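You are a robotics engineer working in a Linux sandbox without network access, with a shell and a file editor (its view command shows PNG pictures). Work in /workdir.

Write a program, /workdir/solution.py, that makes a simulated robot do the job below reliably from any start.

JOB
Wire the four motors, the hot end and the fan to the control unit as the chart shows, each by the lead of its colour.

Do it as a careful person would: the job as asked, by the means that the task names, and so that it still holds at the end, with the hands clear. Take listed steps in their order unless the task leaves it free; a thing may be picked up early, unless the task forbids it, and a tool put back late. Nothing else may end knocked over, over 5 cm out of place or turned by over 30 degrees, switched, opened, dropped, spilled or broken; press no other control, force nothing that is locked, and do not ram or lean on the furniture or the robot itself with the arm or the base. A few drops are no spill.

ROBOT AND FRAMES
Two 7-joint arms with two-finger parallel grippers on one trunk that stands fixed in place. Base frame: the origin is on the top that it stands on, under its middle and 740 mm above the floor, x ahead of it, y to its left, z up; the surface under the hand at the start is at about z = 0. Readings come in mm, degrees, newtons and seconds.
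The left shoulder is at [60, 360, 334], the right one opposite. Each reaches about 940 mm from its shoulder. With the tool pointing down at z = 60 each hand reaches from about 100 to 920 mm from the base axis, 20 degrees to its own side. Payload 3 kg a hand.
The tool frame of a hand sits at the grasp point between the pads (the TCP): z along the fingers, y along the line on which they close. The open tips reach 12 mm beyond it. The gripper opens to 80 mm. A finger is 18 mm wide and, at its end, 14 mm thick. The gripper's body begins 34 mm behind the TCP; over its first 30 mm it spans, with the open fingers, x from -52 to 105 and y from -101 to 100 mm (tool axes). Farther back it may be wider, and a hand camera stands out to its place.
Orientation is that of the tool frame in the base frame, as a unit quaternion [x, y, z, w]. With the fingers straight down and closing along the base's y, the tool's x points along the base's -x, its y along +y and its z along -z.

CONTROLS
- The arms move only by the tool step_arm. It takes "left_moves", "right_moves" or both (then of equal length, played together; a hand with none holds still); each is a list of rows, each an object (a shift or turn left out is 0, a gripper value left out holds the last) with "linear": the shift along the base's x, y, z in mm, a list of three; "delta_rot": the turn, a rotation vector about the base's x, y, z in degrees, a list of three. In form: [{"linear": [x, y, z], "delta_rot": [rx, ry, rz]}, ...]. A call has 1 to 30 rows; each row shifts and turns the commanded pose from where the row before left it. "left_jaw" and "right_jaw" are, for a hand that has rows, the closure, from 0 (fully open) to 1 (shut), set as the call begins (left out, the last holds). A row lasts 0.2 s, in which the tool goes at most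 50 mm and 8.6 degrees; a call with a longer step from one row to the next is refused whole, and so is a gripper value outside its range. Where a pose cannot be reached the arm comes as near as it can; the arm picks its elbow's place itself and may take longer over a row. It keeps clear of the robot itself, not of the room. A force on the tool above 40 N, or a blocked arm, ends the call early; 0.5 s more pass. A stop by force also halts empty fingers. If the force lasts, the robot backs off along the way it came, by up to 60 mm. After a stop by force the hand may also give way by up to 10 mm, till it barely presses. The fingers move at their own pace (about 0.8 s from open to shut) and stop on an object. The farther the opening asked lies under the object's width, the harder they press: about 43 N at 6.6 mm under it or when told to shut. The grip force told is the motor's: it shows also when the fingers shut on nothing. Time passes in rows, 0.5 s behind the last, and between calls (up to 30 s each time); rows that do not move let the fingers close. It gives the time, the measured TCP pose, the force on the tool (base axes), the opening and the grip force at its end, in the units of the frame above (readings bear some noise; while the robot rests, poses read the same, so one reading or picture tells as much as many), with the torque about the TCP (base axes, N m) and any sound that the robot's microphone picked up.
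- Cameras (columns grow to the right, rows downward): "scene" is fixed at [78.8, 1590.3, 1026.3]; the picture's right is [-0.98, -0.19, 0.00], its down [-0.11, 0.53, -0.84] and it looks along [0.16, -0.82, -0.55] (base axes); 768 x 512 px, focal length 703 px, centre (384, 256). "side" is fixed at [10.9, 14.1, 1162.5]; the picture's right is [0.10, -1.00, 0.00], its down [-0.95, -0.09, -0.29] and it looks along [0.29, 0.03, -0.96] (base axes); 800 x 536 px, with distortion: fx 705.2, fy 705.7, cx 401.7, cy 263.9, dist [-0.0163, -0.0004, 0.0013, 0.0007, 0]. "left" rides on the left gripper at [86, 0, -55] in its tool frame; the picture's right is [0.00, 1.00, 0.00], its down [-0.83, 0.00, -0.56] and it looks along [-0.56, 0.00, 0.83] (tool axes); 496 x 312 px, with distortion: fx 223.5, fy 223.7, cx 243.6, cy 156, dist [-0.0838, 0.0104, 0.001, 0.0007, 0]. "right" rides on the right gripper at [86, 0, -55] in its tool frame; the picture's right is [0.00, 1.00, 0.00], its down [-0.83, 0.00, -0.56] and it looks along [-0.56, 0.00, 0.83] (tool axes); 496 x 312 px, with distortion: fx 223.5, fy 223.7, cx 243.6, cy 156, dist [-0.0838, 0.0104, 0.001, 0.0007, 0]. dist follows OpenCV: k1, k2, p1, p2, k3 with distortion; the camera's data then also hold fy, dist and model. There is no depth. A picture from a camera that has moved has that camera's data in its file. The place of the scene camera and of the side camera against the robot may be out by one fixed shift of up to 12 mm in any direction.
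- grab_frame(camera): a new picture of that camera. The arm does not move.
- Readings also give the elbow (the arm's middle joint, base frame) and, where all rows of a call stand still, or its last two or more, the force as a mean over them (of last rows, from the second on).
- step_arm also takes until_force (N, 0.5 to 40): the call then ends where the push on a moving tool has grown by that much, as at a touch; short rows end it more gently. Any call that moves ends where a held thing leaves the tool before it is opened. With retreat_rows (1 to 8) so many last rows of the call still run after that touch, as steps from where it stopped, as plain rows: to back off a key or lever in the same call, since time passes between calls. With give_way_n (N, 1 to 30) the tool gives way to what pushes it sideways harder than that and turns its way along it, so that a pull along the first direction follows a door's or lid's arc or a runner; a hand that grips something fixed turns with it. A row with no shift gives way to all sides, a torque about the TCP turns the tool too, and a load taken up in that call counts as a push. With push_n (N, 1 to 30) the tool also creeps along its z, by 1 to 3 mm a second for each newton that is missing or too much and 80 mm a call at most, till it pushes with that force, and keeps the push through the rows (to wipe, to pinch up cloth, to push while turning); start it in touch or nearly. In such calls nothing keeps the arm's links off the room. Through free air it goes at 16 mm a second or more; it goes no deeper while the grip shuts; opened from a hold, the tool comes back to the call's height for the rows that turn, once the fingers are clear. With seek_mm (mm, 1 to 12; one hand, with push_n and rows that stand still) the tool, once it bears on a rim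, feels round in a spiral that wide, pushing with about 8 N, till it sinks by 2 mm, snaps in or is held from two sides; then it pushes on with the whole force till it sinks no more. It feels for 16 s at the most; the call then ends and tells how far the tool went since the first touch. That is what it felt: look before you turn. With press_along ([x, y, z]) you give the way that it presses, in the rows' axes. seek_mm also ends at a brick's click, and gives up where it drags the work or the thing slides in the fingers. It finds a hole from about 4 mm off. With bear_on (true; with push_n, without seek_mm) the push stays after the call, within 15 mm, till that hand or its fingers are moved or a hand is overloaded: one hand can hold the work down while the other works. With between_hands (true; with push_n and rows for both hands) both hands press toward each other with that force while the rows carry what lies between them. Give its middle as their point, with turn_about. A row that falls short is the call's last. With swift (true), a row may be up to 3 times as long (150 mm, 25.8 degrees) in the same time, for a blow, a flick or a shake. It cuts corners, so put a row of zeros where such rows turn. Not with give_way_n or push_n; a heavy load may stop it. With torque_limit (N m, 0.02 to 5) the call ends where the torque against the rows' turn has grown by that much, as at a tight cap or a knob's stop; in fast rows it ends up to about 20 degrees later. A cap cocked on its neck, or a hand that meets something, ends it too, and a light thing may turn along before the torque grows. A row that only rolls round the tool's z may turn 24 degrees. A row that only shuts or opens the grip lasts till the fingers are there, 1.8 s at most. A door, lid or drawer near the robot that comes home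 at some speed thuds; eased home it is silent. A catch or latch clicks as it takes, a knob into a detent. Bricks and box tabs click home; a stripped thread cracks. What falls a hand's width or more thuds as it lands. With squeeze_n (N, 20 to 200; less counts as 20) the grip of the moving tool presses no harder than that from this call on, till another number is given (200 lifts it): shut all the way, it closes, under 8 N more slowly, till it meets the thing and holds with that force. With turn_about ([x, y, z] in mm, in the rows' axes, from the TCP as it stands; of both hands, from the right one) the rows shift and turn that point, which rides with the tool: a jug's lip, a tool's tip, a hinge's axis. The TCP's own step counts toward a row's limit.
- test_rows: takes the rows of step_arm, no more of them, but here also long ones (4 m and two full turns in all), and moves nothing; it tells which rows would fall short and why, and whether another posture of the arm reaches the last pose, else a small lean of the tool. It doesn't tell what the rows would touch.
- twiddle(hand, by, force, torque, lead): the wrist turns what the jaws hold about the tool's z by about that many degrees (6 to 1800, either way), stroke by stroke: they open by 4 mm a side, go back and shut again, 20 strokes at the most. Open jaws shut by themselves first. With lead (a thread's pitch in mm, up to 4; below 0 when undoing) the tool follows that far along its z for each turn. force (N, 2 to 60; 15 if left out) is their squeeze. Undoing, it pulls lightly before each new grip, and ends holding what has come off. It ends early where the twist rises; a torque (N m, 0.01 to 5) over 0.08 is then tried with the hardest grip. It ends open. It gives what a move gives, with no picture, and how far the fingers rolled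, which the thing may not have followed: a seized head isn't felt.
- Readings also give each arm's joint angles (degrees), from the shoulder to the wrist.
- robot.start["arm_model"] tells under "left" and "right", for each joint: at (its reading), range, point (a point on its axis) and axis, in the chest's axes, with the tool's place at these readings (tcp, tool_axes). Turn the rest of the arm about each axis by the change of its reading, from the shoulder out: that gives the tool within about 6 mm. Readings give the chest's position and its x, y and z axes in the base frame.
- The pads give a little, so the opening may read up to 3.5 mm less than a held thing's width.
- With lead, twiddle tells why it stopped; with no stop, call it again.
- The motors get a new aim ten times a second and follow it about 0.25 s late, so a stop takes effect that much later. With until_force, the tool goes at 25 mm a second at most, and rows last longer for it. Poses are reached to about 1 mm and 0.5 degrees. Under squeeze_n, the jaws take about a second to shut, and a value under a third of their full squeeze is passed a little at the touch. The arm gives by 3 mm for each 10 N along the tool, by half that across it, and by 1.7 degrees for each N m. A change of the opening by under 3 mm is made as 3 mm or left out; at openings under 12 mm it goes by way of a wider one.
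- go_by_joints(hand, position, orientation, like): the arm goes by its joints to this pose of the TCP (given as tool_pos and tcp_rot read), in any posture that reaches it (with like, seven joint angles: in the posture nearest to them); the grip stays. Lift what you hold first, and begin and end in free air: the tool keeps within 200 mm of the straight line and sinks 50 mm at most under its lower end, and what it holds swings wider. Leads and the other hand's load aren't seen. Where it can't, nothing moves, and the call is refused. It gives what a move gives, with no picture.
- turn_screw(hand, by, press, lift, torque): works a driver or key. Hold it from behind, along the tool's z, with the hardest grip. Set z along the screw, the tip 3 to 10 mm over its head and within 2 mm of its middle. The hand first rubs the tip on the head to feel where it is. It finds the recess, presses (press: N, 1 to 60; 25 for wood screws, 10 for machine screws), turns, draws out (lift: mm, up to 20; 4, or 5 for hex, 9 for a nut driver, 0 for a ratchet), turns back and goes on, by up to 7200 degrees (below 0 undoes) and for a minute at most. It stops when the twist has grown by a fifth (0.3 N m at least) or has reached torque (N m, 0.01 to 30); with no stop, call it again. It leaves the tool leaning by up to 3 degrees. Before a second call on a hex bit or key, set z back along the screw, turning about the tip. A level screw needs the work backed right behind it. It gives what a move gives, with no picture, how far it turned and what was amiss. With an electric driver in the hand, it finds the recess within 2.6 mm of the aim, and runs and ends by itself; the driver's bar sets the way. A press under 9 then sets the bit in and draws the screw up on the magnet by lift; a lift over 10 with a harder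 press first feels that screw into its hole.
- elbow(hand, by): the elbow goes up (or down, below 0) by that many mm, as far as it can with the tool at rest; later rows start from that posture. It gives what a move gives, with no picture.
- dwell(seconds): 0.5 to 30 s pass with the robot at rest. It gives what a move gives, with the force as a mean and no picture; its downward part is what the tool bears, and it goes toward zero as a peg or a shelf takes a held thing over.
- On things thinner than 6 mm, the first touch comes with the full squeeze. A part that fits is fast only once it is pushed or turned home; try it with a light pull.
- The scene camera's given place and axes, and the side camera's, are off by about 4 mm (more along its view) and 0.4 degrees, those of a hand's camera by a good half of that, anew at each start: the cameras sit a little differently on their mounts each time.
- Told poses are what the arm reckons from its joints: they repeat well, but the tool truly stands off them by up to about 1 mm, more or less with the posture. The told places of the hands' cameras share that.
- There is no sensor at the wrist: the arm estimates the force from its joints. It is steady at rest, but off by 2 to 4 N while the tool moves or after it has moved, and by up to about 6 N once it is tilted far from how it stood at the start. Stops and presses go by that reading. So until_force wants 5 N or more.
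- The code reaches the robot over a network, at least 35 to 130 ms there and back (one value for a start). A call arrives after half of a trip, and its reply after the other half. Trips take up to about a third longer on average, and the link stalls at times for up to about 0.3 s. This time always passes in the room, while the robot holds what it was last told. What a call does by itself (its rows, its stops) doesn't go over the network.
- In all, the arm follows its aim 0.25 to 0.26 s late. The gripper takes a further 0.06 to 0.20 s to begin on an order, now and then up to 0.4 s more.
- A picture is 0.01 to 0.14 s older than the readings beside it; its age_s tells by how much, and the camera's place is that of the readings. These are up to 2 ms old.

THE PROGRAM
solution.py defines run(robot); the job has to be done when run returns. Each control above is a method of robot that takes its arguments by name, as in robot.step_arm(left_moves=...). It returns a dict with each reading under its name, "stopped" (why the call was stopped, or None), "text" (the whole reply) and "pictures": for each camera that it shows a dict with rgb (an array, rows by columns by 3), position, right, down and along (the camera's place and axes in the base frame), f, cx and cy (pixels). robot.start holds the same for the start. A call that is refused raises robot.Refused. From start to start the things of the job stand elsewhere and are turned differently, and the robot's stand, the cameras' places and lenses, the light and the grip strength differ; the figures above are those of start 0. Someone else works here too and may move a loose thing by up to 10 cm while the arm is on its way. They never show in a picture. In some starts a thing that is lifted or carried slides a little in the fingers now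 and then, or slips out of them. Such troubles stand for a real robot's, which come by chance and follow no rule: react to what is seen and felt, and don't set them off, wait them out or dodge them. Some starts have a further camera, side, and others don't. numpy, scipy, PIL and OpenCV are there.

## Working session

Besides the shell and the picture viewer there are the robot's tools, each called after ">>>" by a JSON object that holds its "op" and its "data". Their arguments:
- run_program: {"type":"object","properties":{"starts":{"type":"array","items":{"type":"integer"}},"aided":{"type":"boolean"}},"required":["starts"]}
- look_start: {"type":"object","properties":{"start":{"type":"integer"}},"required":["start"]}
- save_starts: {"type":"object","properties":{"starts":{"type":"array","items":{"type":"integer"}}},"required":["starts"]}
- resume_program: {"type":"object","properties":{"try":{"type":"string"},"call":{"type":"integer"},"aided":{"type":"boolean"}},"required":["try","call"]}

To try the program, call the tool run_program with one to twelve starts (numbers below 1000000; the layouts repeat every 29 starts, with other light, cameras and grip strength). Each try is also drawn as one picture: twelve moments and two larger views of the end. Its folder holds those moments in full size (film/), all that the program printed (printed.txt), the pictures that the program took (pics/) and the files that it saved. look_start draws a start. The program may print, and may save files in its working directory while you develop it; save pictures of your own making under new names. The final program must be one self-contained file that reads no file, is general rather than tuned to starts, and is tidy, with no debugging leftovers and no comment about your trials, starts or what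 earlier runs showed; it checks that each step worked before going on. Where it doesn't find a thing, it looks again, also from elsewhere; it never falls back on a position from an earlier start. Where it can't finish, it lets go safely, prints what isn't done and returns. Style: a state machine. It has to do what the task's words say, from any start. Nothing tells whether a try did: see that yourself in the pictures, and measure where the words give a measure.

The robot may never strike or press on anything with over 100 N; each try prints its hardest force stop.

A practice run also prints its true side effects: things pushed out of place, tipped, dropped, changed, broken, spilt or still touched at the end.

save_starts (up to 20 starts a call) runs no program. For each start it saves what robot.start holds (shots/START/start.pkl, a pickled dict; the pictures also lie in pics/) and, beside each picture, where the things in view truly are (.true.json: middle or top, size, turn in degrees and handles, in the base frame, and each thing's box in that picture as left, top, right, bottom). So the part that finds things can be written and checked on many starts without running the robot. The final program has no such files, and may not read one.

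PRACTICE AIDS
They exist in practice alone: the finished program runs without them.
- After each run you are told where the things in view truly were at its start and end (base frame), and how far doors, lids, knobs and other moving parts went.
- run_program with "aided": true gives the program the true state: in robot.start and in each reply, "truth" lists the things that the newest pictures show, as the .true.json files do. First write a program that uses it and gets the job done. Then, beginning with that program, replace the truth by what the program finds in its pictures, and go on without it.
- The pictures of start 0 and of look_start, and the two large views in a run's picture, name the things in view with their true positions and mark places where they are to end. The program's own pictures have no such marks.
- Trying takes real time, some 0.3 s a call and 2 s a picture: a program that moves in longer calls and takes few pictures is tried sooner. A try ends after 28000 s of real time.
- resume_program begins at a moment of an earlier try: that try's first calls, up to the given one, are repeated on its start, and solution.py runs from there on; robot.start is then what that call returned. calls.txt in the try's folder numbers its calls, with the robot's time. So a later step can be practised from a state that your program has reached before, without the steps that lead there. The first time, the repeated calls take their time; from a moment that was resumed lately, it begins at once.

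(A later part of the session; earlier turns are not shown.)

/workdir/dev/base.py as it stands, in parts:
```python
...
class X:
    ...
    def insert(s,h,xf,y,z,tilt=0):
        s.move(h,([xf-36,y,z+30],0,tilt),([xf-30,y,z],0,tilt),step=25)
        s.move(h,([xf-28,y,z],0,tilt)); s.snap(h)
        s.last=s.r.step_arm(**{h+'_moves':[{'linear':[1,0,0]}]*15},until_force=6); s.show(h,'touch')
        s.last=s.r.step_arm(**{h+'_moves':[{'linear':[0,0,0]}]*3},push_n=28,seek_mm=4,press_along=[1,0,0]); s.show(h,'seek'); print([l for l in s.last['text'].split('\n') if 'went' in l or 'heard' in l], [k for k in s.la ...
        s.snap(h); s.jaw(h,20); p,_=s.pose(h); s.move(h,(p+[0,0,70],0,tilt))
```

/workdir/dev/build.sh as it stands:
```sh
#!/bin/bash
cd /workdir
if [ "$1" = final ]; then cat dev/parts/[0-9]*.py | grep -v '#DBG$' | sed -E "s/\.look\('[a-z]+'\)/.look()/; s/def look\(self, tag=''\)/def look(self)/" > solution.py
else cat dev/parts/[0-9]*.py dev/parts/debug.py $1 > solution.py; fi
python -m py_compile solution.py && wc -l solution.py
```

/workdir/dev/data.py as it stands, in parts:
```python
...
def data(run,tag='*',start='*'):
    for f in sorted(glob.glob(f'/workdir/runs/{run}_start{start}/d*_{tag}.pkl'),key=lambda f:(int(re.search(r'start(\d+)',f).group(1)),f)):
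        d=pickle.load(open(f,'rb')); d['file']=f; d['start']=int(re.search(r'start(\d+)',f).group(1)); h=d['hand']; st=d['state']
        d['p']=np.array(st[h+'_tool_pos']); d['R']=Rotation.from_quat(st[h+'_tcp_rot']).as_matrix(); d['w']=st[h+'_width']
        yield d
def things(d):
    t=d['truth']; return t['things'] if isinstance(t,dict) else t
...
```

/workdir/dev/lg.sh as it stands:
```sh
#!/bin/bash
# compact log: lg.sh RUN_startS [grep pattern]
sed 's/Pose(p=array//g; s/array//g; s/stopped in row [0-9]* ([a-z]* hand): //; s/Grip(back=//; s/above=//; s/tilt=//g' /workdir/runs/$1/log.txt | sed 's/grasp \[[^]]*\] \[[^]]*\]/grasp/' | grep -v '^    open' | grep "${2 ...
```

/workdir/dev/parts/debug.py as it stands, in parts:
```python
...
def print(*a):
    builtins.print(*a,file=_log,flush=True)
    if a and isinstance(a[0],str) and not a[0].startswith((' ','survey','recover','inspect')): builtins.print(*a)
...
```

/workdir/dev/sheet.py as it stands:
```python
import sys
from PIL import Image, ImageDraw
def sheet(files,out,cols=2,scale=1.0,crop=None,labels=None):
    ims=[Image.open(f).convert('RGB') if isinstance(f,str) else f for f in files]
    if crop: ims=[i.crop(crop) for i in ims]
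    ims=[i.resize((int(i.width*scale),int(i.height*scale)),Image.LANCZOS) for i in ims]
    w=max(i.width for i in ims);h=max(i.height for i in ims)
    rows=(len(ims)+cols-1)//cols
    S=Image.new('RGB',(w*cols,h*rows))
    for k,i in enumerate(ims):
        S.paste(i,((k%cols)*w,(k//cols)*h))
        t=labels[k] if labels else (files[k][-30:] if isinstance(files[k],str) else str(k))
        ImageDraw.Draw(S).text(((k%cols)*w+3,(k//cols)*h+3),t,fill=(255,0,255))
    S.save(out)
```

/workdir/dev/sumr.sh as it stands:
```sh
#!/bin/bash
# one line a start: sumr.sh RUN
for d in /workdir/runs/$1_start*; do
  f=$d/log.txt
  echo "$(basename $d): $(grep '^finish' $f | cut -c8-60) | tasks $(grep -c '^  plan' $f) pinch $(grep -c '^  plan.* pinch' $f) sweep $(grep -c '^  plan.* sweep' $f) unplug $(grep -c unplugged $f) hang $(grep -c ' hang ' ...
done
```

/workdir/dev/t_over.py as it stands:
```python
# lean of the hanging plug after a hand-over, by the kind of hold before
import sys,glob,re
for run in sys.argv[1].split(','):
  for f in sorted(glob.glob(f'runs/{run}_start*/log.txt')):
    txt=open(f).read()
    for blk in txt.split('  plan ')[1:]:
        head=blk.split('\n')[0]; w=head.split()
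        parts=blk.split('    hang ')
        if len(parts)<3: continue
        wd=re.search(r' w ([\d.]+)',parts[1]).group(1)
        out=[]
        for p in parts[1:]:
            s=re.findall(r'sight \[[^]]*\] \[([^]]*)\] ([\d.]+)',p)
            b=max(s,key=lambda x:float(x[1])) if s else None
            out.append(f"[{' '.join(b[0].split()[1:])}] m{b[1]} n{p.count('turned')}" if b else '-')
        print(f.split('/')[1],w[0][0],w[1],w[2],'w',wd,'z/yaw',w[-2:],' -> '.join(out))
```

>>> {"op": "resume_program", "data": {"try": "072_start9", "call": 298, "aided": true}}

```text
start 9: the program ran to its end; ended at 843 s after 173 calls; force stops 0; side effects: none; picture: runs/077_start9/film.png
truly, at the start (base frame, mm): red lead middle [212.0, 254.0, 3.0]; red plug middle [204.0, 71.0, 6.0], turned 178.0 degrees; red plug middle [219.0, 437.0, 6.0], turned -2.0 degrees; green lead middle [378.0, 390.0, 4.0]; green plug middle [407.0, 211.0, 6.0], turned -166.0 degrees; green plug middle [355.0, 570.0, 6.0], turned 9.0 degrees; blue lead middle [417.0, 299.0, 3.0]; blue plug middle [459.0, 121.0, 6.0], turned -167.0 degrees; blue plug middle [377.0, 477.0, 9.0], turned 10.0 degrees; yellow lead middle [179.0, -42.0, 3.0]; yellow plug middle [231.0, -217.0, 6.0], turned -163.0 degrees; yellow plug middle [127.0, 134.0, 6.0], turned 17.0 degrees; orange lead middle [414.0, -102.0, 3.0]; orange plug middle [418.0, -285.0, 6.0], turned -179.0 degrees; orange plug middle [411.0, 81.0, 6.0], turned 1.0 degrees; purple lead middle [328.0, -121.0, 3.0]
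truly, at the end (base frame, mm): red lead middle [360.0, 202.0, 16.0]; red plug middle [454.0, 240.0, 36.0], turned -90.0 degrees; red plug middle [454.0, 170.0, 37.0], turned -90.0 degrees; green lead middle [389.0, 271.0, 18.0]; green plug middle [454.0, 138.0, 37.0], turned -91.0 degrees; green plug middle [454.0, 400.0, 36.0], turned -90.0 degrees; blue lead middle [373.0, 215.0, 21.0]; blue plug middle [454.0, 106.0, 36.0], turned -90.0 degrees; blue plug middle [453.0, 320.0, 37.0], turned -90.0 degrees; yellow lead middle [372.0, -34.0, 21.0]; yellow plug middle [453.0, 73.0, 37.0], turned -87.0 degrees; yellow plug middle [454.0, -140.0, 36.0], turned -91.0 degrees; orange lead middle [385.0, -87.0, 26.0]; orange plug middle [454.0, -220.0, 36.0], turned -91.0 degrees; orange plug middle [454.0, 42.0, 37.0], turned -90.0 degrees; purple lead middle [362.0, -15.0, 18.0]
has model True
finish t 838.1 real 462 d 36 seated 12
All six leads are wired.
```

```bash
cd /workdir; dev/lg.sh 077_start9 . 170 | grep -v "  seated\|near\|held"
```

```text
has model True
survey t 535.0 real 1 d 0 seated 10
  options [(-234, 'blue', 'l', 'drag_')]
  plan left blue drag_ -234 None None 23.0 -30
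  sweep [458.4 457.1  23. ] -30 0 [458.4 512.1  23. ]
    pressing [458.9 456.6  23.2] -30.4 0.1 F [-2.5, -1.1, 11.7] w 0.0  
    dragged [459.1 460.2  23.1] -30.4 0.1 F [0.9, -0.1, 2.3] w 0.0 the force on the too 
survey t 549.9 real 18 d 2 seated 10
  options [(-35, 'blue', 'l', 'drag_')]
  plan left blue drag_ -35 None None 23.0 -30
  sweep [457.5 462.3  23. ] -30 0 [457.5 517.3  23. ]
    pressing [457.  462.2  23.2] -30.3 0.1 F [-3.5, -0.9, 12.6] w 0.0  
    dragged [457.8 465.3  23.5] -30.3 0.0 F [0.7, 0.0, 0.5] w 0.0 the force on the too 
survey t 569.6 real 38 d 4 seated 10
  options [(164, 'blue', 'l', 'drag_')]
  plan left blue drag_ 164 None None 23.0 -30
  sweep [457.5 469.9  23. ] -30 0 [457.5 524.9  23. ]
    pressing [458.  470.4  23.2] -30.0 0.1 F [0.7, -0.3, 9.6] w 0.0  
    dragged [457.5 499.5  23.3] -30.0 0.0 F [-0.1, 0.6, 4.3] w 0.0 the force on the too 
survey t 589.3 real 61 d 6 seated 10
  options [(21, 'blue', 'l', 'pinch'), (361, 'blue', 'l', 'sweep_')]
  plan left blue pinch 21 (([460., 487.]), 240) 0, 10.5, 0, opening=40, slant=20) 700 -90
    pinched [0.2 0.6 0. ] [459.2 486.9  16. ] -99.8 0.0 F [-0.2, 1.6, 1.3] w 15.1  
    hang [  4. -26.   9.  87.   4. 118. -76.] [370.6 250.6 700.9] -89.8 -0.2 F [1.3, 0.7, 0.1] w 15.1  
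  sight [ -1.8   4.4 -10.7] [-19.   7.   1.] 0.66
    caught [368.  176.  364.7] -90.4 -84.3 F [2.1, -0.5, -4.5] w 15.3  
    hang [ 14. -25.   4.  87.   2. 118. 107.] [ 370.2 -249.5  700. ] -89.9 -0.1 F [-0.6, 1.5, 1.0] w 15.3  
  sight [  4.9 -10.6  -3.5] [  2. -36.   0.] 0.54
    caught [ 377.6 -180.8  365.3] 77.6 -118.8 F [0.7, 0.8, -3.4] w 15.1  
  carried [  6.   1.  -0. 162.   0.  18.   6.] [ 39.  22.  10. 128.  -7.  31.  54.]
    push [ 1.3  0.4 -1.2] [451.1 320.1  43.8] -0.1 -0.2 F [-11.4, 0.4, 1.1] w 15.1  snap
    push [-6.3  0.3 -1.1] [443.5 106.   45. ] 0.3 -0.3 F [-0.1, -0.3, -2.7] w 15.1 the force on the t 
    seek [ 0.1  0.3 -1.4] [6.2, -0.2, 0.0] [449.9 106.   44.7] 1.0 -0.7 F [-0.6, -0.8, 0.4] w 15.1 it sank and bears a snap
survey t 724.0 real 340 d 20 seated 12
    press green device True [ 0.8 -0.6 -1.4] [432.9 399.2  43.6] 0.1 -0.6 F [-2.9, -1.0, 1.9] w 12.2 the force on the to 
survey t 745.0 real 361 d 22 seated 12
    press green unit True [ 0.5 -0.8 -1.2] [432.8 137.1  43.8] 0.2 -0.5 F [-16.3, -0.6, 1.9] w 12.2  
survey t 767.0 real 385 d 24 seated 12
    press red device True [ 0.6 -0.4 -0.1] [433.  239.4  44.9] -0.3 -0.3 F [-0.9, -0.3, 1.3] w 12.2 the force on the to 
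survey t 788.3 real 410 d 26 seated 12
    press red unit True [ 0.9  0.3 -1. ] [433.2 170.2  44. ] -0.1 -0.3 F [-20.0, -5.0, 3.7] w 12.4  
survey t 807.6 real 436 d 28 seated 12
inspect t 812.1 real 442 d 30 seated 12
finish t 838.1 real 462 d 36 seated 12
All six leads are wired.
```

```bash
cd /workdir; dev/build.sh
```

```text
1739 solution.py
```

>>> {"op": "run_program", "data": {"starts": [9,730,748,747,750,725,732,735], "aided": true}}

```text
start 9: the program ran to its end; ended at 799 s after 446 calls; force stops 0; side effects: none; picture: runs/078_start9/film.png
truly, at the start (base frame, mm): red lead middle [212.0, 254.0, 3.0]; red plug middle [204.0, 71.0, 6.0], turned 178.0 degrees; red plug middle [219.0, 437.0, 6.0], turned -2.0 degrees; green lead middle [378.0, 390.0, 4.0]; green plug middle [407.0, 211.0, 6.0], turned -166.0 degrees; green plug middle [355.0, 570.0, 6.0], turned 9.0 degrees; blue lead middle [417.0, 299.0, 3.0]; blue plug middle [459.0, 121.0, 6.0], turned -167.0 degrees; blue plug middle [377.0, 477.0, 9.0], turned 10.0 degrees; yellow lead middle [179.0, -42.0, 3.0]; yellow plug middle [231.0, -217.0, 6.0], turned -163.0 degrees; yellow plug middle [127.0, 134.0, 6.0], turned 17.0 degrees; orange lead middle [414.0, -102.0, 3.0]; orange plug middle [418.0, -285.0, 6.0], turned -179.0 degrees; orange plug middle [411.0, 81.0, 6.0], turned 1.0 degrees; purple lead middle [328.0, -121.0, 3.0]
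truly, at the end (base frame, mm): red lead middle [359.0, 202.0, 18.0]; red plug middle [454.0, 240.0, 36.0], turned -91.0 degrees; red plug middle [454.0, 170.0, 36.0], turned -90.0 degrees; green lead middle [386.0, 271.0, 19.0]; green plug middle [454.0, 139.0, 36.0], turned -92.0 degrees; green plug middle [454.0, 400.0, 36.0], turned -89.0 degrees; blue lead middle [375.0, 210.0, 18.0]; blue plug middle [454.0, 106.0, 37.0], turned -90.0 degrees; blue plug middle [454.0, 320.0, 36.0], turned -90.0 degrees; yellow lead middle [372.0, -35.0, 24.0]; yellow plug middle [454.0, 74.0, 37.0], turned -90.0 degrees; yellow plug middle [454.0, -140.0, 36.0], turned -91.0 degrees; orange lead middle [394.0, -88.0, 19.0]; orange plug middle [454.0, -220.0, 36.0], turned 89.0 degrees; orange plug middle [453.0, 41.0, 36.0], turned -87.0 degrees; purple lead middle [360.0, -15.0, 20.0]
finish t 793.8 real 1272 d 110 seated 12
All six leads are wired.

start 730: the program ran to its end; ended at 634 s after 385 calls; force stops 0; side effects: none; picture: runs/078_start730/film.png
truly, at the start (base frame, mm): red lead middle [217.0, 79.0, 3.0]; red plug middle [189.0, -102.0, 6.0], turned 171.0 degrees; red plug middle [245.0, 260.0, 6.0], turned -9.0 degrees; green lead middle [420.0, 169.0, 3.0]; green plug middle [432.0, -14.0, 6.0], turned -176.0 degrees; green plug middle [407.0, 351.0, 6.0], turned 4.0 degrees; blue lead middle [347.0, 218.0, 3.0]; blue plug middle [336.0, 36.0, 6.0], turned 176.0 degrees; blue plug middle [359.0, 401.0, 6.0], turned -4.0 degrees; yellow lead middle [326.0, -388.0, 3.0]; yellow plug middle [376.0, -564.0, 6.0], turned -164.0 degrees; yellow plug middle [275.0, -212.0, 6.0], turned 16.0 degrees; orange lead middle [297.0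, -204.0, 3.0]; orange plug middle [309.0, -388.0, 6.0], turned -171.0 degrees; orange plug middle [253.0, -26.0, 6.0], turned 9.0 degrees; purple lead middle [456.0, -268.0, 3.0]
truly, at the end (base frame, mm): red lead middle [358.0, 51.0, 18.0]; red plug middle [454.0, 90.0, 35.0], turned -90.0 degrees; red plug middle [453.0, 20.0, 37.0], turned -89.0 degrees; green lead middle [387.0, 120.0, 20.0]; green plug middle [454.0, -12.0, 36.0], turned -89.0 degrees; green plug middle [454.0, 250.0, 36.0], turned -89.0 degrees; blue lead middle [373.0, 65.0, 18.0]; blue plug middle [454.0, 170.0, 36.0], turned -90.0 degrees; blue plug middle [454.0, -43.0, 36.0], turned -92.0 degrees; yellow lead middle [372.0, -185.0, 20.0]; yellow plug middle [454.0, -290.0, 35.0], turned -90.0 degrees; yellow plug middle [454.0, -76.0, 36.0], turned -90.0 degrees; orange lead middle [384.0, -243.0, 21.0]; orange plug middle [454.0, -109.0, 36.0], turned 93.0 degrees; orange plug middle [454.0, -370.0, 36.0], turned -90.0 degrees; purple lead middle [360.0, -180.0, 15.0]
finish t 629.8 real 1058 d 94 seated 12
All six leads are wired.

start 748: the program ran to its end; ended at 707 s after 414 calls; force stops 0; side effects: none; picture: runs/078_start748/film.png
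truly, at the start (base frame, mm): red lead middle [341.0, 72.0, 3.0]; red plug middle [401.0, -101.0, 6.0], turned -161.0 degrees; red plug middle [281.0, 245.0, 6.0], turned 19.0 degrees; green lead middle [243.0, 197.0, 3.0]; green plug middle [207.0, 16.0, 6.0], turned 163.0 degrees; green plug middle [313.0, 367.0, 6.0], turned -17.0 degrees; blue lead middle [452.0, 175.0, 3.0]; blue plug middle [428.0, -6.0, 6.0], turned 173.0 degrees; blue plug middle [475.0, 357.0, 6.0], turned -7.0 degrees; yellow lead middle [292.0, -188.0, 4.0]; yellow plug middle [248.0, -365.0, 6.0], turned 167.0 degrees; yellow plug middle [333.0, -10.0, 6.0], turned -12.0 degrees; orange lead middle [293.0, -224.0, 3.0]; orange plug middle [321.0, -405.0, 6.0], turned -171.0 degrees; orange plug middle [263.0, -44.0, 6.0], turned 9.0 degrees; purple lead middle [356.0, -290.0, 3.0]
truly, at the end (base frame, mm): red lead middle [359.0, 50.0, 18.0]; red plug middle [454.0, 90.0, 36.0], turned -91.0 degrees; red plug middle [454.0, 20.0, 37.0], turned -90.0 degrees; green lead middle [384.0, 122.0, 26.0]; green plug middle [454.0, 250.0, 36.0], turned -89.0 degrees; green plug middle [454.0, -12.0, 37.0], turned -91.0 degrees; blue lead middle [373.0, 62.0, 17.0]; blue plug middle [453.0, -43.0, 37.0], turned -93.0 degrees; blue plug middle [454.0, 170.0, 36.0], turned -89.0 degrees; yellow lead middle [372.0, -179.0, 24.0]; yellow plug middle [453.0, -76.0, 37.0], turned 90.0 degrees; yellow plug middle [452.0, -289.0, 36.0], turned 86.0 degrees; orange lead middle [386.0, -239.0, 19.0]; orange plug middle [454.0, -370.0, 36.0], turned -91.0 degrees; orange plug middle [454.0, -109.0, 36.0], turned -88.0 degrees; purple lead middle [360.0, -186.0, 17.0]
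Setback: the hand does not fit at the purple lead
finish t 702.6 real 1169 d 102 seated 12
All six leads are wired.

start 747: the program ran to its end; ended at 734 s after 424 calls; force stops 0; side effects: none; picture: runs/078_start747/film.png
truly, at the start (base frame, mm): red lead middle [253.0, 237.0, 3.0]; red plug middle [266.0, 55.0, 6.0], turned -176.0 degrees; red plug middle [240.0, 420.0, 6.0], turned 4.0 degrees; green lead middle [390.0, 340.0, 4.0]; green plug middle [436.0, 164.0, 6.0], turned -166.0 degrees; green plug middle [346.0, 518.0, 6.0], turned 14.0 degrees; blue lead middle [412.0, 258.0, 3.0]; blue plug middle [409.0, 76.0, 6.0], turned 178.0 degrees; blue plug middle [418.0, 441.0, 6.0], turned -4.0 degrees; yellow lead middle [192.0, -129.0, 3.0]; yellow plug middle [212.0, -311.0, 6.0], turned -174.0 degrees; yellow plug middle [172.0, 53.0, 6.0], turned 6.0 degrees; orange lead middle [385.0, -286.0, 3.0]; orange plug middle [375.0, -468.0, 6.0], turned 177.0 degrees; orange plug middle [395.0, -103.0, 6.0], turned -3.0 degrees; purple lead middle [419.0, -208.0, 3.0]
truly, at the end (base frame, mm): red lead middle [359.0, 152.0, 19.0]; red plug middle [454.0, 190.0, 36.0], turned -91.0 degrees; red plug middle [454.0, 120.0, 37.0], turned -90.0 degrees; green lead middle [386.0, 221.0, 22.0]; green plug middle [454.0, 88.0, 36.0], turned -90.0 degrees; green plug middle [454.0, 350.0, 36.0], turned -89.0 degrees; blue lead middle [374.0, 164.0, 17.0]; blue plug middle [454.0, 57.0, 37.0], turned -92.0 degrees; blue plug middle [454.0, 270.0, 36.0], turned -89.0 degrees; yellow lead middle [375.0, -80.0, 21.0]; yellow plug middle [454.0, -190.0, 37.0], turned 89.0 degrees; yellow plug middle [454.0, 24.0, 36.0], turned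 90.0 degrees; orange lead middle [386.0, -137.0, 21.0]; orange plug middle [453.0, -270.0, 36.0], turned -92.0 degrees; orange plug middle [454.0, -8.0, 36.0], turned -89.0 degrees; purple lead middle [361.0, -83.0, 13.0]
finish t 730.3 real 1187 d 101 seated 12
All six leads are wired.

start 750: the program ran to its end; ended at 769 s after 438 calls; force stops 0; side effects: none; picture: runs/078_start750/film.png
truly, at the start (base frame, mm): red lead middle [213.0, 229.0, 3.0]; red plug middle [261.0, 52.0, 6.0], turned -165.0 degrees; red plug middle [164.0, 405.0, 6.0], turned 15.0 degrees; green lead middle [397.0, 282.0, 5.0]; green plug middle [394.0, 100.0, 6.0], turned -177.0 degrees; green plug middle [406.0, 464.0, 8.0], turned -2.0 degrees; blue lead middle [414.0, 349.0, 4.0]; blue plug middle [435.0, 168.0, 6.0], turned -174.0 degrees; blue plug middle [395.0, 530.0, 6.0], turned 6.0 degrees; yellow lead middle [353.0, -126.0, 4.0]; yellow plug middle [410.0, -299.0, 6.0], turned -159.0 degrees; yellow plug middle [304.0, 50.0, 6.0], turned 16.0 degrees; orange lead middle [390.0, -139.0, 3.0]; orange plug middle [335.0, -315.0, 6.0], turned 164.0 degrees; orange plug middle [445.0, 36.0, 6.0], turned -17.0 degrees; purple lead middle [412.0, -210.0, 4.0]
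truly, at the end (base frame, mm): red lead middle [359.0, 152.0, 19.0]; red plug middle [454.0, 190.0, 36.0], turned -91.0 degrees; red plug middle [454.0, 120.0, 37.0], turned -90.0 degrees; green lead middle [391.0, 219.0, 21.0]; green plug middle [454.0, 87.0, 36.0], turned -88.0 degrees; green plug middle [454.0, 350.0, 36.0], turned -90.0 degrees; blue lead middle [374.0, 162.0, 17.0]; blue plug middle [454.0, 56.0, 36.0], turned -89.0 degrees; blue plug middle [454.0, 270.0, 36.0], turned -89.0 degrees; yellow lead middle [374.0, -85.0, 17.0]; yellow plug middle [454.0, 24.0, 37.0], turned -88.0 degrees; yellow plug middle [454.0, -190.0, 36.0], turned -90.0 degrees; orange lead middle [391.0, -135.0, 16.0]; orange plug middle [454.0, -270.0, 36.0], turned -91.0 degrees; orange plug middle [454.0, -7.0, 36.0], turned -92.0 degrees; purple lead middle [361.0, -89.0, 17.0]
finish t 764.5 real 1291 d 105 seated 12
All six leads are wired.

start 725: the program ran to its end; ended at 663 s after 379 calls; force stops 0; side effects: none; picture: runs/078_start725/film.png
truly, at the start (base frame, mm): red lead middle [380.0, 377.0, 3.0]; red plug middle [424.0, 200.0, 6.0], turned -166.0 degrees; red plug middle [328.0, 552.0, 6.0], turned 17.0 degrees; green lead middle [343.0, 344.0, 4.0]; green plug middle [296.0, 168.0, 6.0], turned 167.0 degrees; green plug middle [412.0, 513.0, 6.0], turned -26.0 degrees; blue lead middle [369.0, 210.0, 3.0]; blue plug middle [407.0, 31.0, 6.0], turned -168.0 degrees; blue plug middle [330.0, 389.0, 6.0], turned 13.0 degrees; yellow lead middle [223.0, -113.0, 3.0]; yellow plug middle [232.0, -296.0, 6.0], turned -177.0 degrees; yellow plug middle [214.0, 69.0, 6.0], turned 3.0 degrees; orange lead middle [411.0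, -258.0, 3.0]; orange plug middle [382.0, -439.0, 6.0], turned 171.0 degrees; orange plug middle [442.0, -77.0, 6.0], turned -7.0 degrees; purple lead middle [448.0, -275.0, 4.0]
truly, at the end (base frame, mm): red lead middle [359.0, 151.0, 16.0]; red plug middle [454.0, 121.0, 36.0], turned -92.0 degrees; red plug middle [454.0, 190.0, 36.0], turned -91.0 degrees; green lead middle [384.0, 221.0, 27.0]; green plug middle [454.0, 88.0, 37.0], turned -90.0 degrees; green plug middle [454.0, 350.0, 36.0], turned -89.0 degrees; blue lead middle [371.0, 163.0, 21.0]; blue plug middle [453.0, 57.0, 36.0], turned -94.0 degrees; blue plug middle [454.0, 270.0, 36.0], turned -88.0 degrees; yellow lead middle [372.0, -85.0, 23.0]; yellow plug middle [454.0, 24.0, 37.0], turned -90.0 degrees; yellow plug middle [454.0, -190.0, 37.0], turned -91.0 degrees; orange lead middle [386.0, -139.0, 22.0]; orange plug middle [454.0, -270.0, 36.0], turned -90.0 degrees; orange plug middle [454.0, -9.0, 36.0], turned -88.0 degrees; purple lead middle [361.0, -91.0, 16.0]
finish t 658.3 real 1081 d 89 seated 12
All six leads are wired.

start 732: the program ran to its end; ended at 660 s after 389 calls; force stops 0; side effects: none; picture: runs/078_start732/film.png
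truly, at the start (base frame, mm): red lead middle [184.0, 156.0, 3.0]; red plug middle [189.0, -27.0, 6.0], turned -178.0 degrees; red plug middle [179.0, 339.0, 6.0], turned 2.0 degrees; green lead middle [430.0, 354.0, 3.0]; green plug middle [412.0, 172.0, 8.0], turned 175.0 degrees; green plug middle [453.0, 536.0, 6.0], turned -8.0 degrees; blue lead middle [397.0, 246.0, 3.0]; blue plug middle [413.0, 64.0, 6.0], turned -175.0 degrees; blue plug middle [382.0, 428.0, 6.0], turned 5.0 degrees; yellow lead middle [146.0, -65.0, 3.0]; yellow plug middle [164.0, -248.0, 6.0], turned -174.0 degrees; yellow plug middle [128.0, 117.0, 6.0], turned 6.0 degrees; orange lead middle [215.0, -150.0, 3.0]; orange plug middle [193.0, -332.0, 6.0], turned 173.0 degrees; orange plug middle [237.0, 31.0, 6.0], turned -7.0 degrees; purple lead middle [403.0, -197.0, 3.0]
truly, at the end (base frame, mm): red lead middle [360.0, 149.0, 21.0]; red plug middle [454.0, 190.0, 37.0], turned -91.0 degrees; red plug middle [454.0, 120.0, 37.0], turned -89.0 degrees; green lead middle [388.0, 220.0, 18.0]; green plug middle [454.0, 88.0, 36.0], turned -89.0 degrees; green plug middle [454.0, 349.0, 36.0], turned -88.0 degrees; blue lead middle [373.0, 163.0, 18.0]; blue plug middle [454.0, 56.0, 37.0], turned -91.0 degrees; blue plug middle [454.0, 270.0, 36.0], turned -89.0 degrees; yellow lead middle [372.0, -86.0, 21.0]; yellow plug middle [454.0, 24.0, 37.0], turned -90.0 degrees; yellow plug middle [454.0, -190.0, 35.0], turned -90.0 degrees; orange lead middle [386.0, -139.0, 23.0]; orange plug middle [454.0, -8.0, 36.0], turned -89.0 degrees; orange plug middle [454.0, -270.0, 36.0], turned -91.0 degrees; purple lead middle [360.0, -84.0, 15.0]
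finish t 655.5 real 1072 d 93 seated 12
All six leads are wired.

start 735: the program ran to its end; ended at 838 s after 468 calls; force stops 0; side effects: none; picture: runs/078_start735/film.png
truly, at the start (base frame, mm): red lead middle [391.0, 346.0, 3.0]; red plug middle [446.0, 171.0, 6.0], turned -162.0 degrees; red plug middle [335.0, 520.0, 6.0], turned 18.0 degrees; green lead middle [238.0, 203.0, 5.0]; green plug middle [168.0, 34.0, 6.0], turned 158.0 degrees; green plug middle [296.0, 377.0, 7.0], turned -19.0 degrees; blue lead middle [340.0, 298.0, 3.0]; blue plug middle [397.0, 124.0, 6.0], turned -162.0 degrees; blue plug middle [283.0, 472.0, 6.0], turned 18.0 degrees; yellow lead middle [220.0, -74.0, 3.0]; yellow plug middle [241.0, -256.0, 6.0], turned -174.0 degrees; yellow plug middle [200.0, 107.0, 6.0], turned 6.0 degrees; orange lead middle [387.0, -280.0, 3.0]; orange plug middle [343.0, -457.0, 6.0], turned 166.0 degrees; orange plug middle [431.0, -102.0, 6.0], turned -14.0 degrees; purple lead middle [370.0, -205.0, 3.0]
truly, at the end (base frame, mm): red lead middle [358.0, 149.0, 18.0]; red plug middle [453.0, 120.0, 36.0], turned -89.0 degrees; red plug middle [453.0, 191.0, 36.0], turned -94.0 degrees; green lead middle [384.0, 221.0, 28.0]; green plug middle [454.0, 88.0, 36.0], turned -91.0 degrees; green plug middle [454.0, 350.0, 36.0], turned -89.0 degrees; blue lead middle [375.0, 167.0, 17.0]; blue plug middle [454.0, 270.0, 36.0], turned -89.0 degrees; blue plug middle [453.0, 57.0, 36.0], turned -94.0 degrees; yellow lead middle [372.0, -85.0, 22.0]; yellow plug middle [454.0, 24.0, 36.0], turned -90.0 degrees; yellow plug middle [453.0, -189.0, 37.0], turned -92.0 degrees; orange lead middle [384.0,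 -137.0, 27.0]; orange plug middle [454.0, -270.0, 36.0], turned -92.0 degrees; orange plug middle [454.0, -9.0, 37.0], turned -89.0 degrees; purple lead middle [361.0, -85.0, 15.0]
finish t 833.4 real 1378 d 107 seated 12
All six leads are wired.
```

```bash
cd /workdir; dev/sumr.sh 078 | cut -c1-200
```

```text
078_start725: t 658.3 real 1081 d 89 seated 12 | tasks 9 pinch 1 sweep 2 unplug 0 hang 6 turn 0 seek 3 press 0 fb 0 setbacks 0 | All six leads are wired.
078_start730: t 629.8 real 1058 d 94 seated 12 | tasks 6 pinch 1 sweep 0 unplug 0 hang 7 turn 1 seek 4 press 1 fb 0 setbacks 0 | All six leads are wired.
078_start732: t 655.5 real 1072 d 93 seated 12 | tasks 7 pinch 2 sweep 1 unplug 0 hang 8 turn 1 seek 4 press 0 fb 0 setbacks 0 | All six leads are wired.
078_start735: t 833.4 real 1378 d 107 seated 12 | tasks 9 pinch 3 sweep 0 unplug 0 hang 8 turn 1 seek 6 press 1 fb 0 setbacks 0 | All six leads are wired.
078_start747: t 730.3 real 1187 d 101 seated 12 | tasks 7 pinch 3 sweep 0 unplug 0 hang 9 turn 3 seek 4 press 0 fb 1 setbacks 0 | All six leads are wired.
078_start748: t 702.6 real 1169 d 102 seated 12 | tasks 8 pinch 2 sweep 0 unplug 0 hang 8 turn 1 seek 1 press 0 fb 0 setbacks 1 | All six leads are wired.
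078_start750: t 764.5 real 1291 d 105 seated 12 | tasks 8 pinch 2 sweep 0 unplug 0 hang 8 turn 4 seek 2 press 0 fb 0 setbacks 0 | All six leads are wired.
078_start9: t 793.8 real 1272 d 110 seated 12 | tasks 6 pinch 2 sweep 0 unplug 0 hang 8 turn 8 seek 5 press 2 fb 0 setbacks 0 | All six leads are wired.
```

```bash
cd /workdir; dev/lg.sh 078_start748 . 150 | grep -A22 "plan .* yellow" | grep -v "why\|options" | cut -c1-150; dev/lg.sh 078_start748 "  seated y"; python - <<'E'
import sys; sys.path.insert(0,'dev')
from data import *
last=None
for d in data('078','*',748):
    t=[(t['centre'],t.get('yaw')) for t in things(d) if t['name']=='yellow plug' and t['centre'][0]>445]
    if t and t!=last: print(d['file'][-15:],t); last=t
E
```

```text
  plan right yellow pinch 293 (([327., -42.]), 78) 0, 10.5, 0, opening=16, slant=0) 665 -90
    pinched [ 1.7 -0.4  0. ] [328.6 -41.4  13.6] 78.6 -0.3 F [0.2, 0.9, -0.5] w 2.9  
    hang [  8. -30.   7.  97.   4. 113. 105.] [ 370.4 -248.4  665.3] -89.8 0.0 F [0.1, 3.3, -1.5] w 2.9  
  sight [ -1.5 -15.7 -30.9] [-64.   2.   2.] 0.7
    turned 64 [ 418.5 -230.5  695.6] -25.9 0.1 F [0.3, 1.2, -0.1] w 2.9  
  sight [-0.1  0.1 -1.1] [-0.  9. -0.] 0.69
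  near [-0.8 -2.4 -0.4] [ 9.  4. -0.] 0.66
    caught [ 368.9 -200.8  372.6] 86.3 -85.5 F [0.3, 0.3, -0.7] w 15.4  
  held left [  3.6   0.2 -10. ] [-0.4  0.2 -0.5] [-1.3 -2.7] 0.73 15.4
    hang [ 15. -26.   3.  88.   2. 117. 108.] [370.6 250.3 699. ] 90.0 -0.3 F [-1.5, -0.7, -0.4] w 15.3  
  sight [ 5.6  0.6 -0.1] [-20.  -4.   8.] 0.68
  near [-0.1  0.9 -0.5] [ 4. -0. 12.] 0.63
    caught [375.  172.3 373.5] -93.8 -90.0 F [-1.8, 1.0, 3.4] w 15.4  
  held right [ 4.1 -0.4 -9.7] [ 0.1 -0.4 -0.2] [ 0.2 -0. ] 0.68 15.4
  held left [ 3.5 -0.1 -9.8] [-0.1 -0.3  0.2] [-1.  -2.7] 0.74 15.3
  carried [ 11.   1.  -0. 161.   1.  18.  10.] [ 38.  19.   9. 132.  -6.  29.  51.]
  held right [  4.   -0.5 -10.2] [-0.1 -0.1 -0.5] [ 0.5 -0.1] 0.67 15.4
    push [-3.   0.2 -0.5] [ 446.6 -289.9   46.7] 0.1 -0.1 F [11.7, 2.6, -5.5] w 15.3 the force on the t snap
  held left [ 3.4 -0.3 -9.5] [-0.1 -0.2  0.3] [-1.2 -2.6] 0.72 15.3
    push [ 0.1 -0.8 -1.3] [451.1 -76.9  45. ] -0.1 2.4 F [-14.9, -1.1, 0.1] w 15.3  snap
survey t 672.4 real 1147 d 94 seated 12
inspect t 676.0 real 1151 d 96 seated 12
  seated blue device [-1.5 -1.  -0.5] 0.54
  seated yellow device [-2.5  1.5 -0.5] 0.56
  seated yellow unit [-1.  -0.5 -0.5] 0.57
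/d083_sight.pkl [([448.0, -243.0, 691.0], 43.0)]
/d084_sight.pkl [([448.0, -244.0, 691.0], 43.0)]
8/d085_near.pkl [([448.0, -244.0, 690.0], 43.0)]
8/d093_held.pkl [([452.0, -289.0, 36.0], 87.0)]
d094_survey.pkl [([453.0, -76.0, 37.0], 90.0), ([452.0, -289.0, 36.0], 86.0)]
```

```bash
cd /workdir; for s in 748 747 730 735 9; do dev/lg.sh 078_start$s "plan\|fallback\|press\|lane\|Setback\|why" 150; echo; done; python dev/t_over.py 078
```

```text
  plan left orange pick 243 (([262., -42.]), 100) 2, 10.3, 0, opening=26, slant=0) 700 90
  plan right purple pick 232 (([ 353., -475.]), -90) 9, 10.3, 9, opening=26, slant=0) 700 -90
   why 0 ('ik', ([ 398., -478.,  125.]), -91, 9, 358, ([ 27.,  11., -40., 168.,   0.,   3.,  78.]))
   why 4 ('ik', ([ 397., -478.,  125.]), -87, 9, 357, ([ 27.,  11., -40., 168.,   0.,   3.,  78.]))
   why -4 ('ik', ([ 399., -478.,  125.]), -95, 9, 359, ([ 27.,  11., -40., 168.,   0.,   3.,  78.]))
   why 8 ('ik', ([ 397., -478.,  125.]), -83, 9, 357, ([ 27.,  11., -40., 168.,   0.,   3.,  78.]))
   why -8 ('ik', ([ 399., -478.,  125.]), -99, 9, 359, ([ 27.,  11., -40., 168.,   0.,   3.,  78.]))
   why 12 ('ik', ([ 396., -478.,  125.]), -79, 9, 356, ([ 27.,  11., -40., 168.,   0.,   3.,  78.]))
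   why -12 ('ik', ([ 400., -478.,  125.]), -103, 9, 360, ([ 27.,  11., -40., 168.,   0.,   3.,  78.]))
Setback: the hand does not fit at the purple lead
  plan right purple pick 253 (([ 355., -107.]), 90) 9, 11.5, 9, opening=26, slant=0) 700 -90
  plan right red pick_ 466 (([281., 247.]), 110) 2, 10.3, 0, opening=26, slant=0) 700 -90
  lane [ 278.4 -100.   480. ] [278.4 180.   18. ]
  plan left blue pinch 231 (([473., 357.]), 260) 0, 10.5, 0, opening=26, slant=0) 700 -90
  plan right red pick 61 (([279., 186.]), 90) 2, 10.3, 0, opening=26, slant=0) 700 -90
  plan left green pick 72 (([203.,  16.]), -110) 2, 10.3, 0, opening=26, slant=0) 700 90
  plan right yellow pinch 293 (([327., -42.]), 78) 0, 10.5, 0, opening=16, slant=0) 665 -90

  plan left green pick_ 450 (([343., 517.]), 100) 2, 10.3, 0, opening=26, slant=0) 700 90
  lane [279.1   0.  480. ] [ 279.1 -280.    18. ]
  travel fallback left ([ 278.6, -279.4,  160.1]), yaw=-89.83797600778131, 0.08092602676313404) ([428.4, 329.9, 330. ]), yaw=-0.06874508720986779, -34
  plan left blue pick 22 (([415., 440.]), 80) 2, 10.3, 0, opening=26, slant=0) 700 90
  plan right green pick 81 (([288.,  83.]), 90) 2, 11.5, 0, opening=26, slant=0) 700 -90
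  plan left red pick 69 (([272.,  53.]), -90) 2, 10.3, 0, opening=26, slant=0) 700 90
  plan right purple pinch 528 (([ 429., -391.]), -80) 0, 10.5, 0, opening=26, slant=0) 700 -90
  plan right orange pinch 140 (([ 370., -469.]), -90) 0, 10.5, 0, opening=26, slant=0) 700 -90
  plan left yellow pinch 235 (([180., -41.]), 113) 0, 10.5, 0, opening=16, slant=0) 605 90

  plan left green pick 20 (([407., 352.]), 90) 2, 10.3, 0, opening=26, slant=0) 700 90
  plan left blue pick 39 (([335.,  36.]), -90) 2, 10.3, 0, opening=26, slant=0) 700 90
  plan left red pick 75 (([ 187., -102.]), -100) 2, 10.3, 0, opening=26, slant=0) 700 90
  plan right purple pinch 319 (([ 465., -451.]), 90) 0, 10.5, 0, opening=26, slant=0) 700 90
  plan right orange pick 59 (([251., -26.]), 90) 9, 10.3, 9, opening=26, slant=0) 700 -90
  plan right yellow pick 46 (([ 377., -564.]), -70) 2, 10.3, 0, opening=26, slant=0) 700 -90
    press red device True [ 1.   0.  -0.4] [432.6  90.2  44.6] -0.3 -0.5 F [-0.6, -0.7, 0.4] w 12.1 the force on the to 

  plan left red pick_ 449 (([334., 518.]), 110) 2, 10.3, 0, opening=26, slant=0) 700 90
  lane [279.3 150.  480. ] [ 279.3 -130.    18. ]
  plan left blue pinch 243 (([376., 200.]), -65) 0, 10.5, 0, opening=16, slant=0) 620 90
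  plan left red pick 58 (([ 278., -135.]), -90) 2, 10.3, 0, opening=26, slant=0) 700 90
  plan right green pick 176 (([169.,  32.]), -120) 8, 11.5, 15, opening=26, slant=0) 700 -90
  plan right yellow pick_ 492 (([201., 108.]), 100) 2, 10.3, 0, opening=26, slant=0) 700 -90
  lane [249.3 -50.  480. ] [249.3 230.   18. ]
  plan right orange pinch_ 574 (([ 352., -424.]), -109) 0, 10.5, 0, opening=16, slant=0) 665 -90
  lane [279.3  -0.  480. ] [279.3 280.   18. ]
  plan right purple pinch 195 (([ 344., -261.]), -91) 0, 10.5, 0, opening=16, slant=0) 575 -90
   why 1 ('hit', ([ -50., -184.,  346.]), 49, -89, ([-245.,  213.,  598.]), ([ 33.,  22.,   2., 110.,  85.,  94.,  49.]))
  plan left orange pick 81 (([278., -54.]), -90) 2, 11.5, 0, opening=26, slant=0) 700 90
  plan left yellow pick 65 (([ 259., -135.]), -100) 2, 10.3, 0, opening=26, slant=0) 700 90
    press red device True [0.2 0.2 0.6] [433.3 190.4  45.6] -0.0 -0.5 F [-1.3, 0.2, 1.9] w 12.2 the force on the to 

  plan left blue pick 358 (([375., 476.]), 100) 2, 10.3, 0, opening=26, slant=0) 700 90
  plan left green pick 80 (([359., 561.]), 120) 2, 10.3, 0, opening=26, slant=0) 700 90
  plan left red pick 84 (([205.,  69.]), -100) 2, 10.3, 0, opening=26, slant=0) 700 90
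  plan right orange pinch 371 (([ 416., -286.]), 90) 0, 10.5, 0, opening=26, slant=0) 700 90
  plan right purple pinch 175 (([360.,  24.]), 71) 0, 10.5, 0, opening=16, slant=0) 665 -90
  plan left yellow pick 92 (([ 232., -217.]), -80) 2, 10.3, 0, opening=26, slant=0) 700 90
    press blue device True [ 0.5 -0.2 -0.3] [432.8 319.7  44.7] -0.0 -0.5 F [-1.8, 1.1, 1.9] w 12.2 the force on the to 
    press blue unit True [ 0.5  0.2 -1.1] [432.9 106.4  43.9] 0.3 -0.5 F [-21.2, -5.8, 4.7] w 12.2  

078_start730 r purple pinch w 15.1 z/yaw ['700', '90'] [-0. 2.] m0.61 n0 -> [-10. -5.] m0.55 n0
078_start732 r purple pinch w 2.8 z/yaw ['665', '90'] [2. 2.] m0.64 n1 -> [5. -8.] m0.55 n0
078_start732 l red pinch w 3.1 z/yaw ['635', '90'] [4. -2.] m0.62 n0 -> [-4. -4.] m0.64 n0
078_start735 l blue pinch w 3.0 z/yaw ['620', '90'] [2. 0.] m0.62 n1 -> [-1. -6.] m0.64 n0
078_start735 r purple pinch w 3.0 z/yaw ['575', '-90'] [-0. 1.] m0.61 n0 -> [-2. 2.] m0.53 n0
078_start747 r purple pinch w 15.4 z/yaw ['700', '-90'] [-1. 0.] m0.61 n0 -> [-10. 1.] m0.6 n0
078_start747 r orange pinch w 15.4 z/yaw ['700', '-90'] [-1. 0.] m0.69 n0 -> [-7. 1.] m0.69 n0
078_start747 l yellow pinch w 3.2 z/yaw ['605', '90'] [0. -2.] m0.72 n3 -> [13. -5.] m0.69 n0
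078_start748 l blue pinch w 15.1 z/yaw ['700', '-90'] [1. 0.] m0.66 n0 -> [-3. 0.] m0.67 n0
078_start748 r yellow pinch w 2.9 z/yaw ['665', '-90'] [2. 2.] m0.7 n1 -> [-4. 8.] m0.68 n0
078_start750 r orange pinch w 2.6 z/yaw ['650', '90'] [6. 0.] m0.68 n1 -> [4. -6.] m0.64 n0
078_start750 l green pinch w 3.1 z/yaw ['575', '-90'] [10. 0.] m0.59 n1 -> [10. -13.] m0.6 n2
078_start9 r orange pinch w 15.1 z/yaw ['700', '90'] [-1. 1.] m0.67 n0 -> [14. 3.] m0.66 n1
078_start9 r purple pinch w 2.5 z/yaw ['665', '-90'] [3. 17.] m0.61 n7 -> [0. 9.] m0.59 n0
```

```bash
cd /workdir; ls dev/parts; wc -l dev/parts/*; cat dev/build.sh
```

```text
10_geometry.py
20_arm.py
30_view.py
32_fit.py
34_plugs.py
36_survey.py
40_plan.py
50_job.py
debug.py
exp_common.py
  128 dev/parts/10_geometry.py
  252 dev/parts/20_arm.py
   68 dev/parts/30_view.py
   84 dev/parts/32_fit.py
  211 dev/parts/34_plugs.py
   70 dev/parts/36_survey.py
  336 dev/parts/40_plan.py
  560 dev/parts/50_job.py
   30 dev/parts/debug.py
   15 dev/parts/exp_common.py
 1754 total
#!/bin/bash
cd /workdir
if [ "$1" = final ]; then cat dev/parts/[0-9]*.py | grep -v '#DBG$' | sed -E "s/\.look\('[a-z]+'\)/.look()/; s/def look\(self, tag=''\)/def look(self)/" > solution.py
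else cat dev/parts/[0-9]*.py dev/parts/debug.py $1 > solution.py; fi
python -m py_compile solution.py && wc -l solution.py
```

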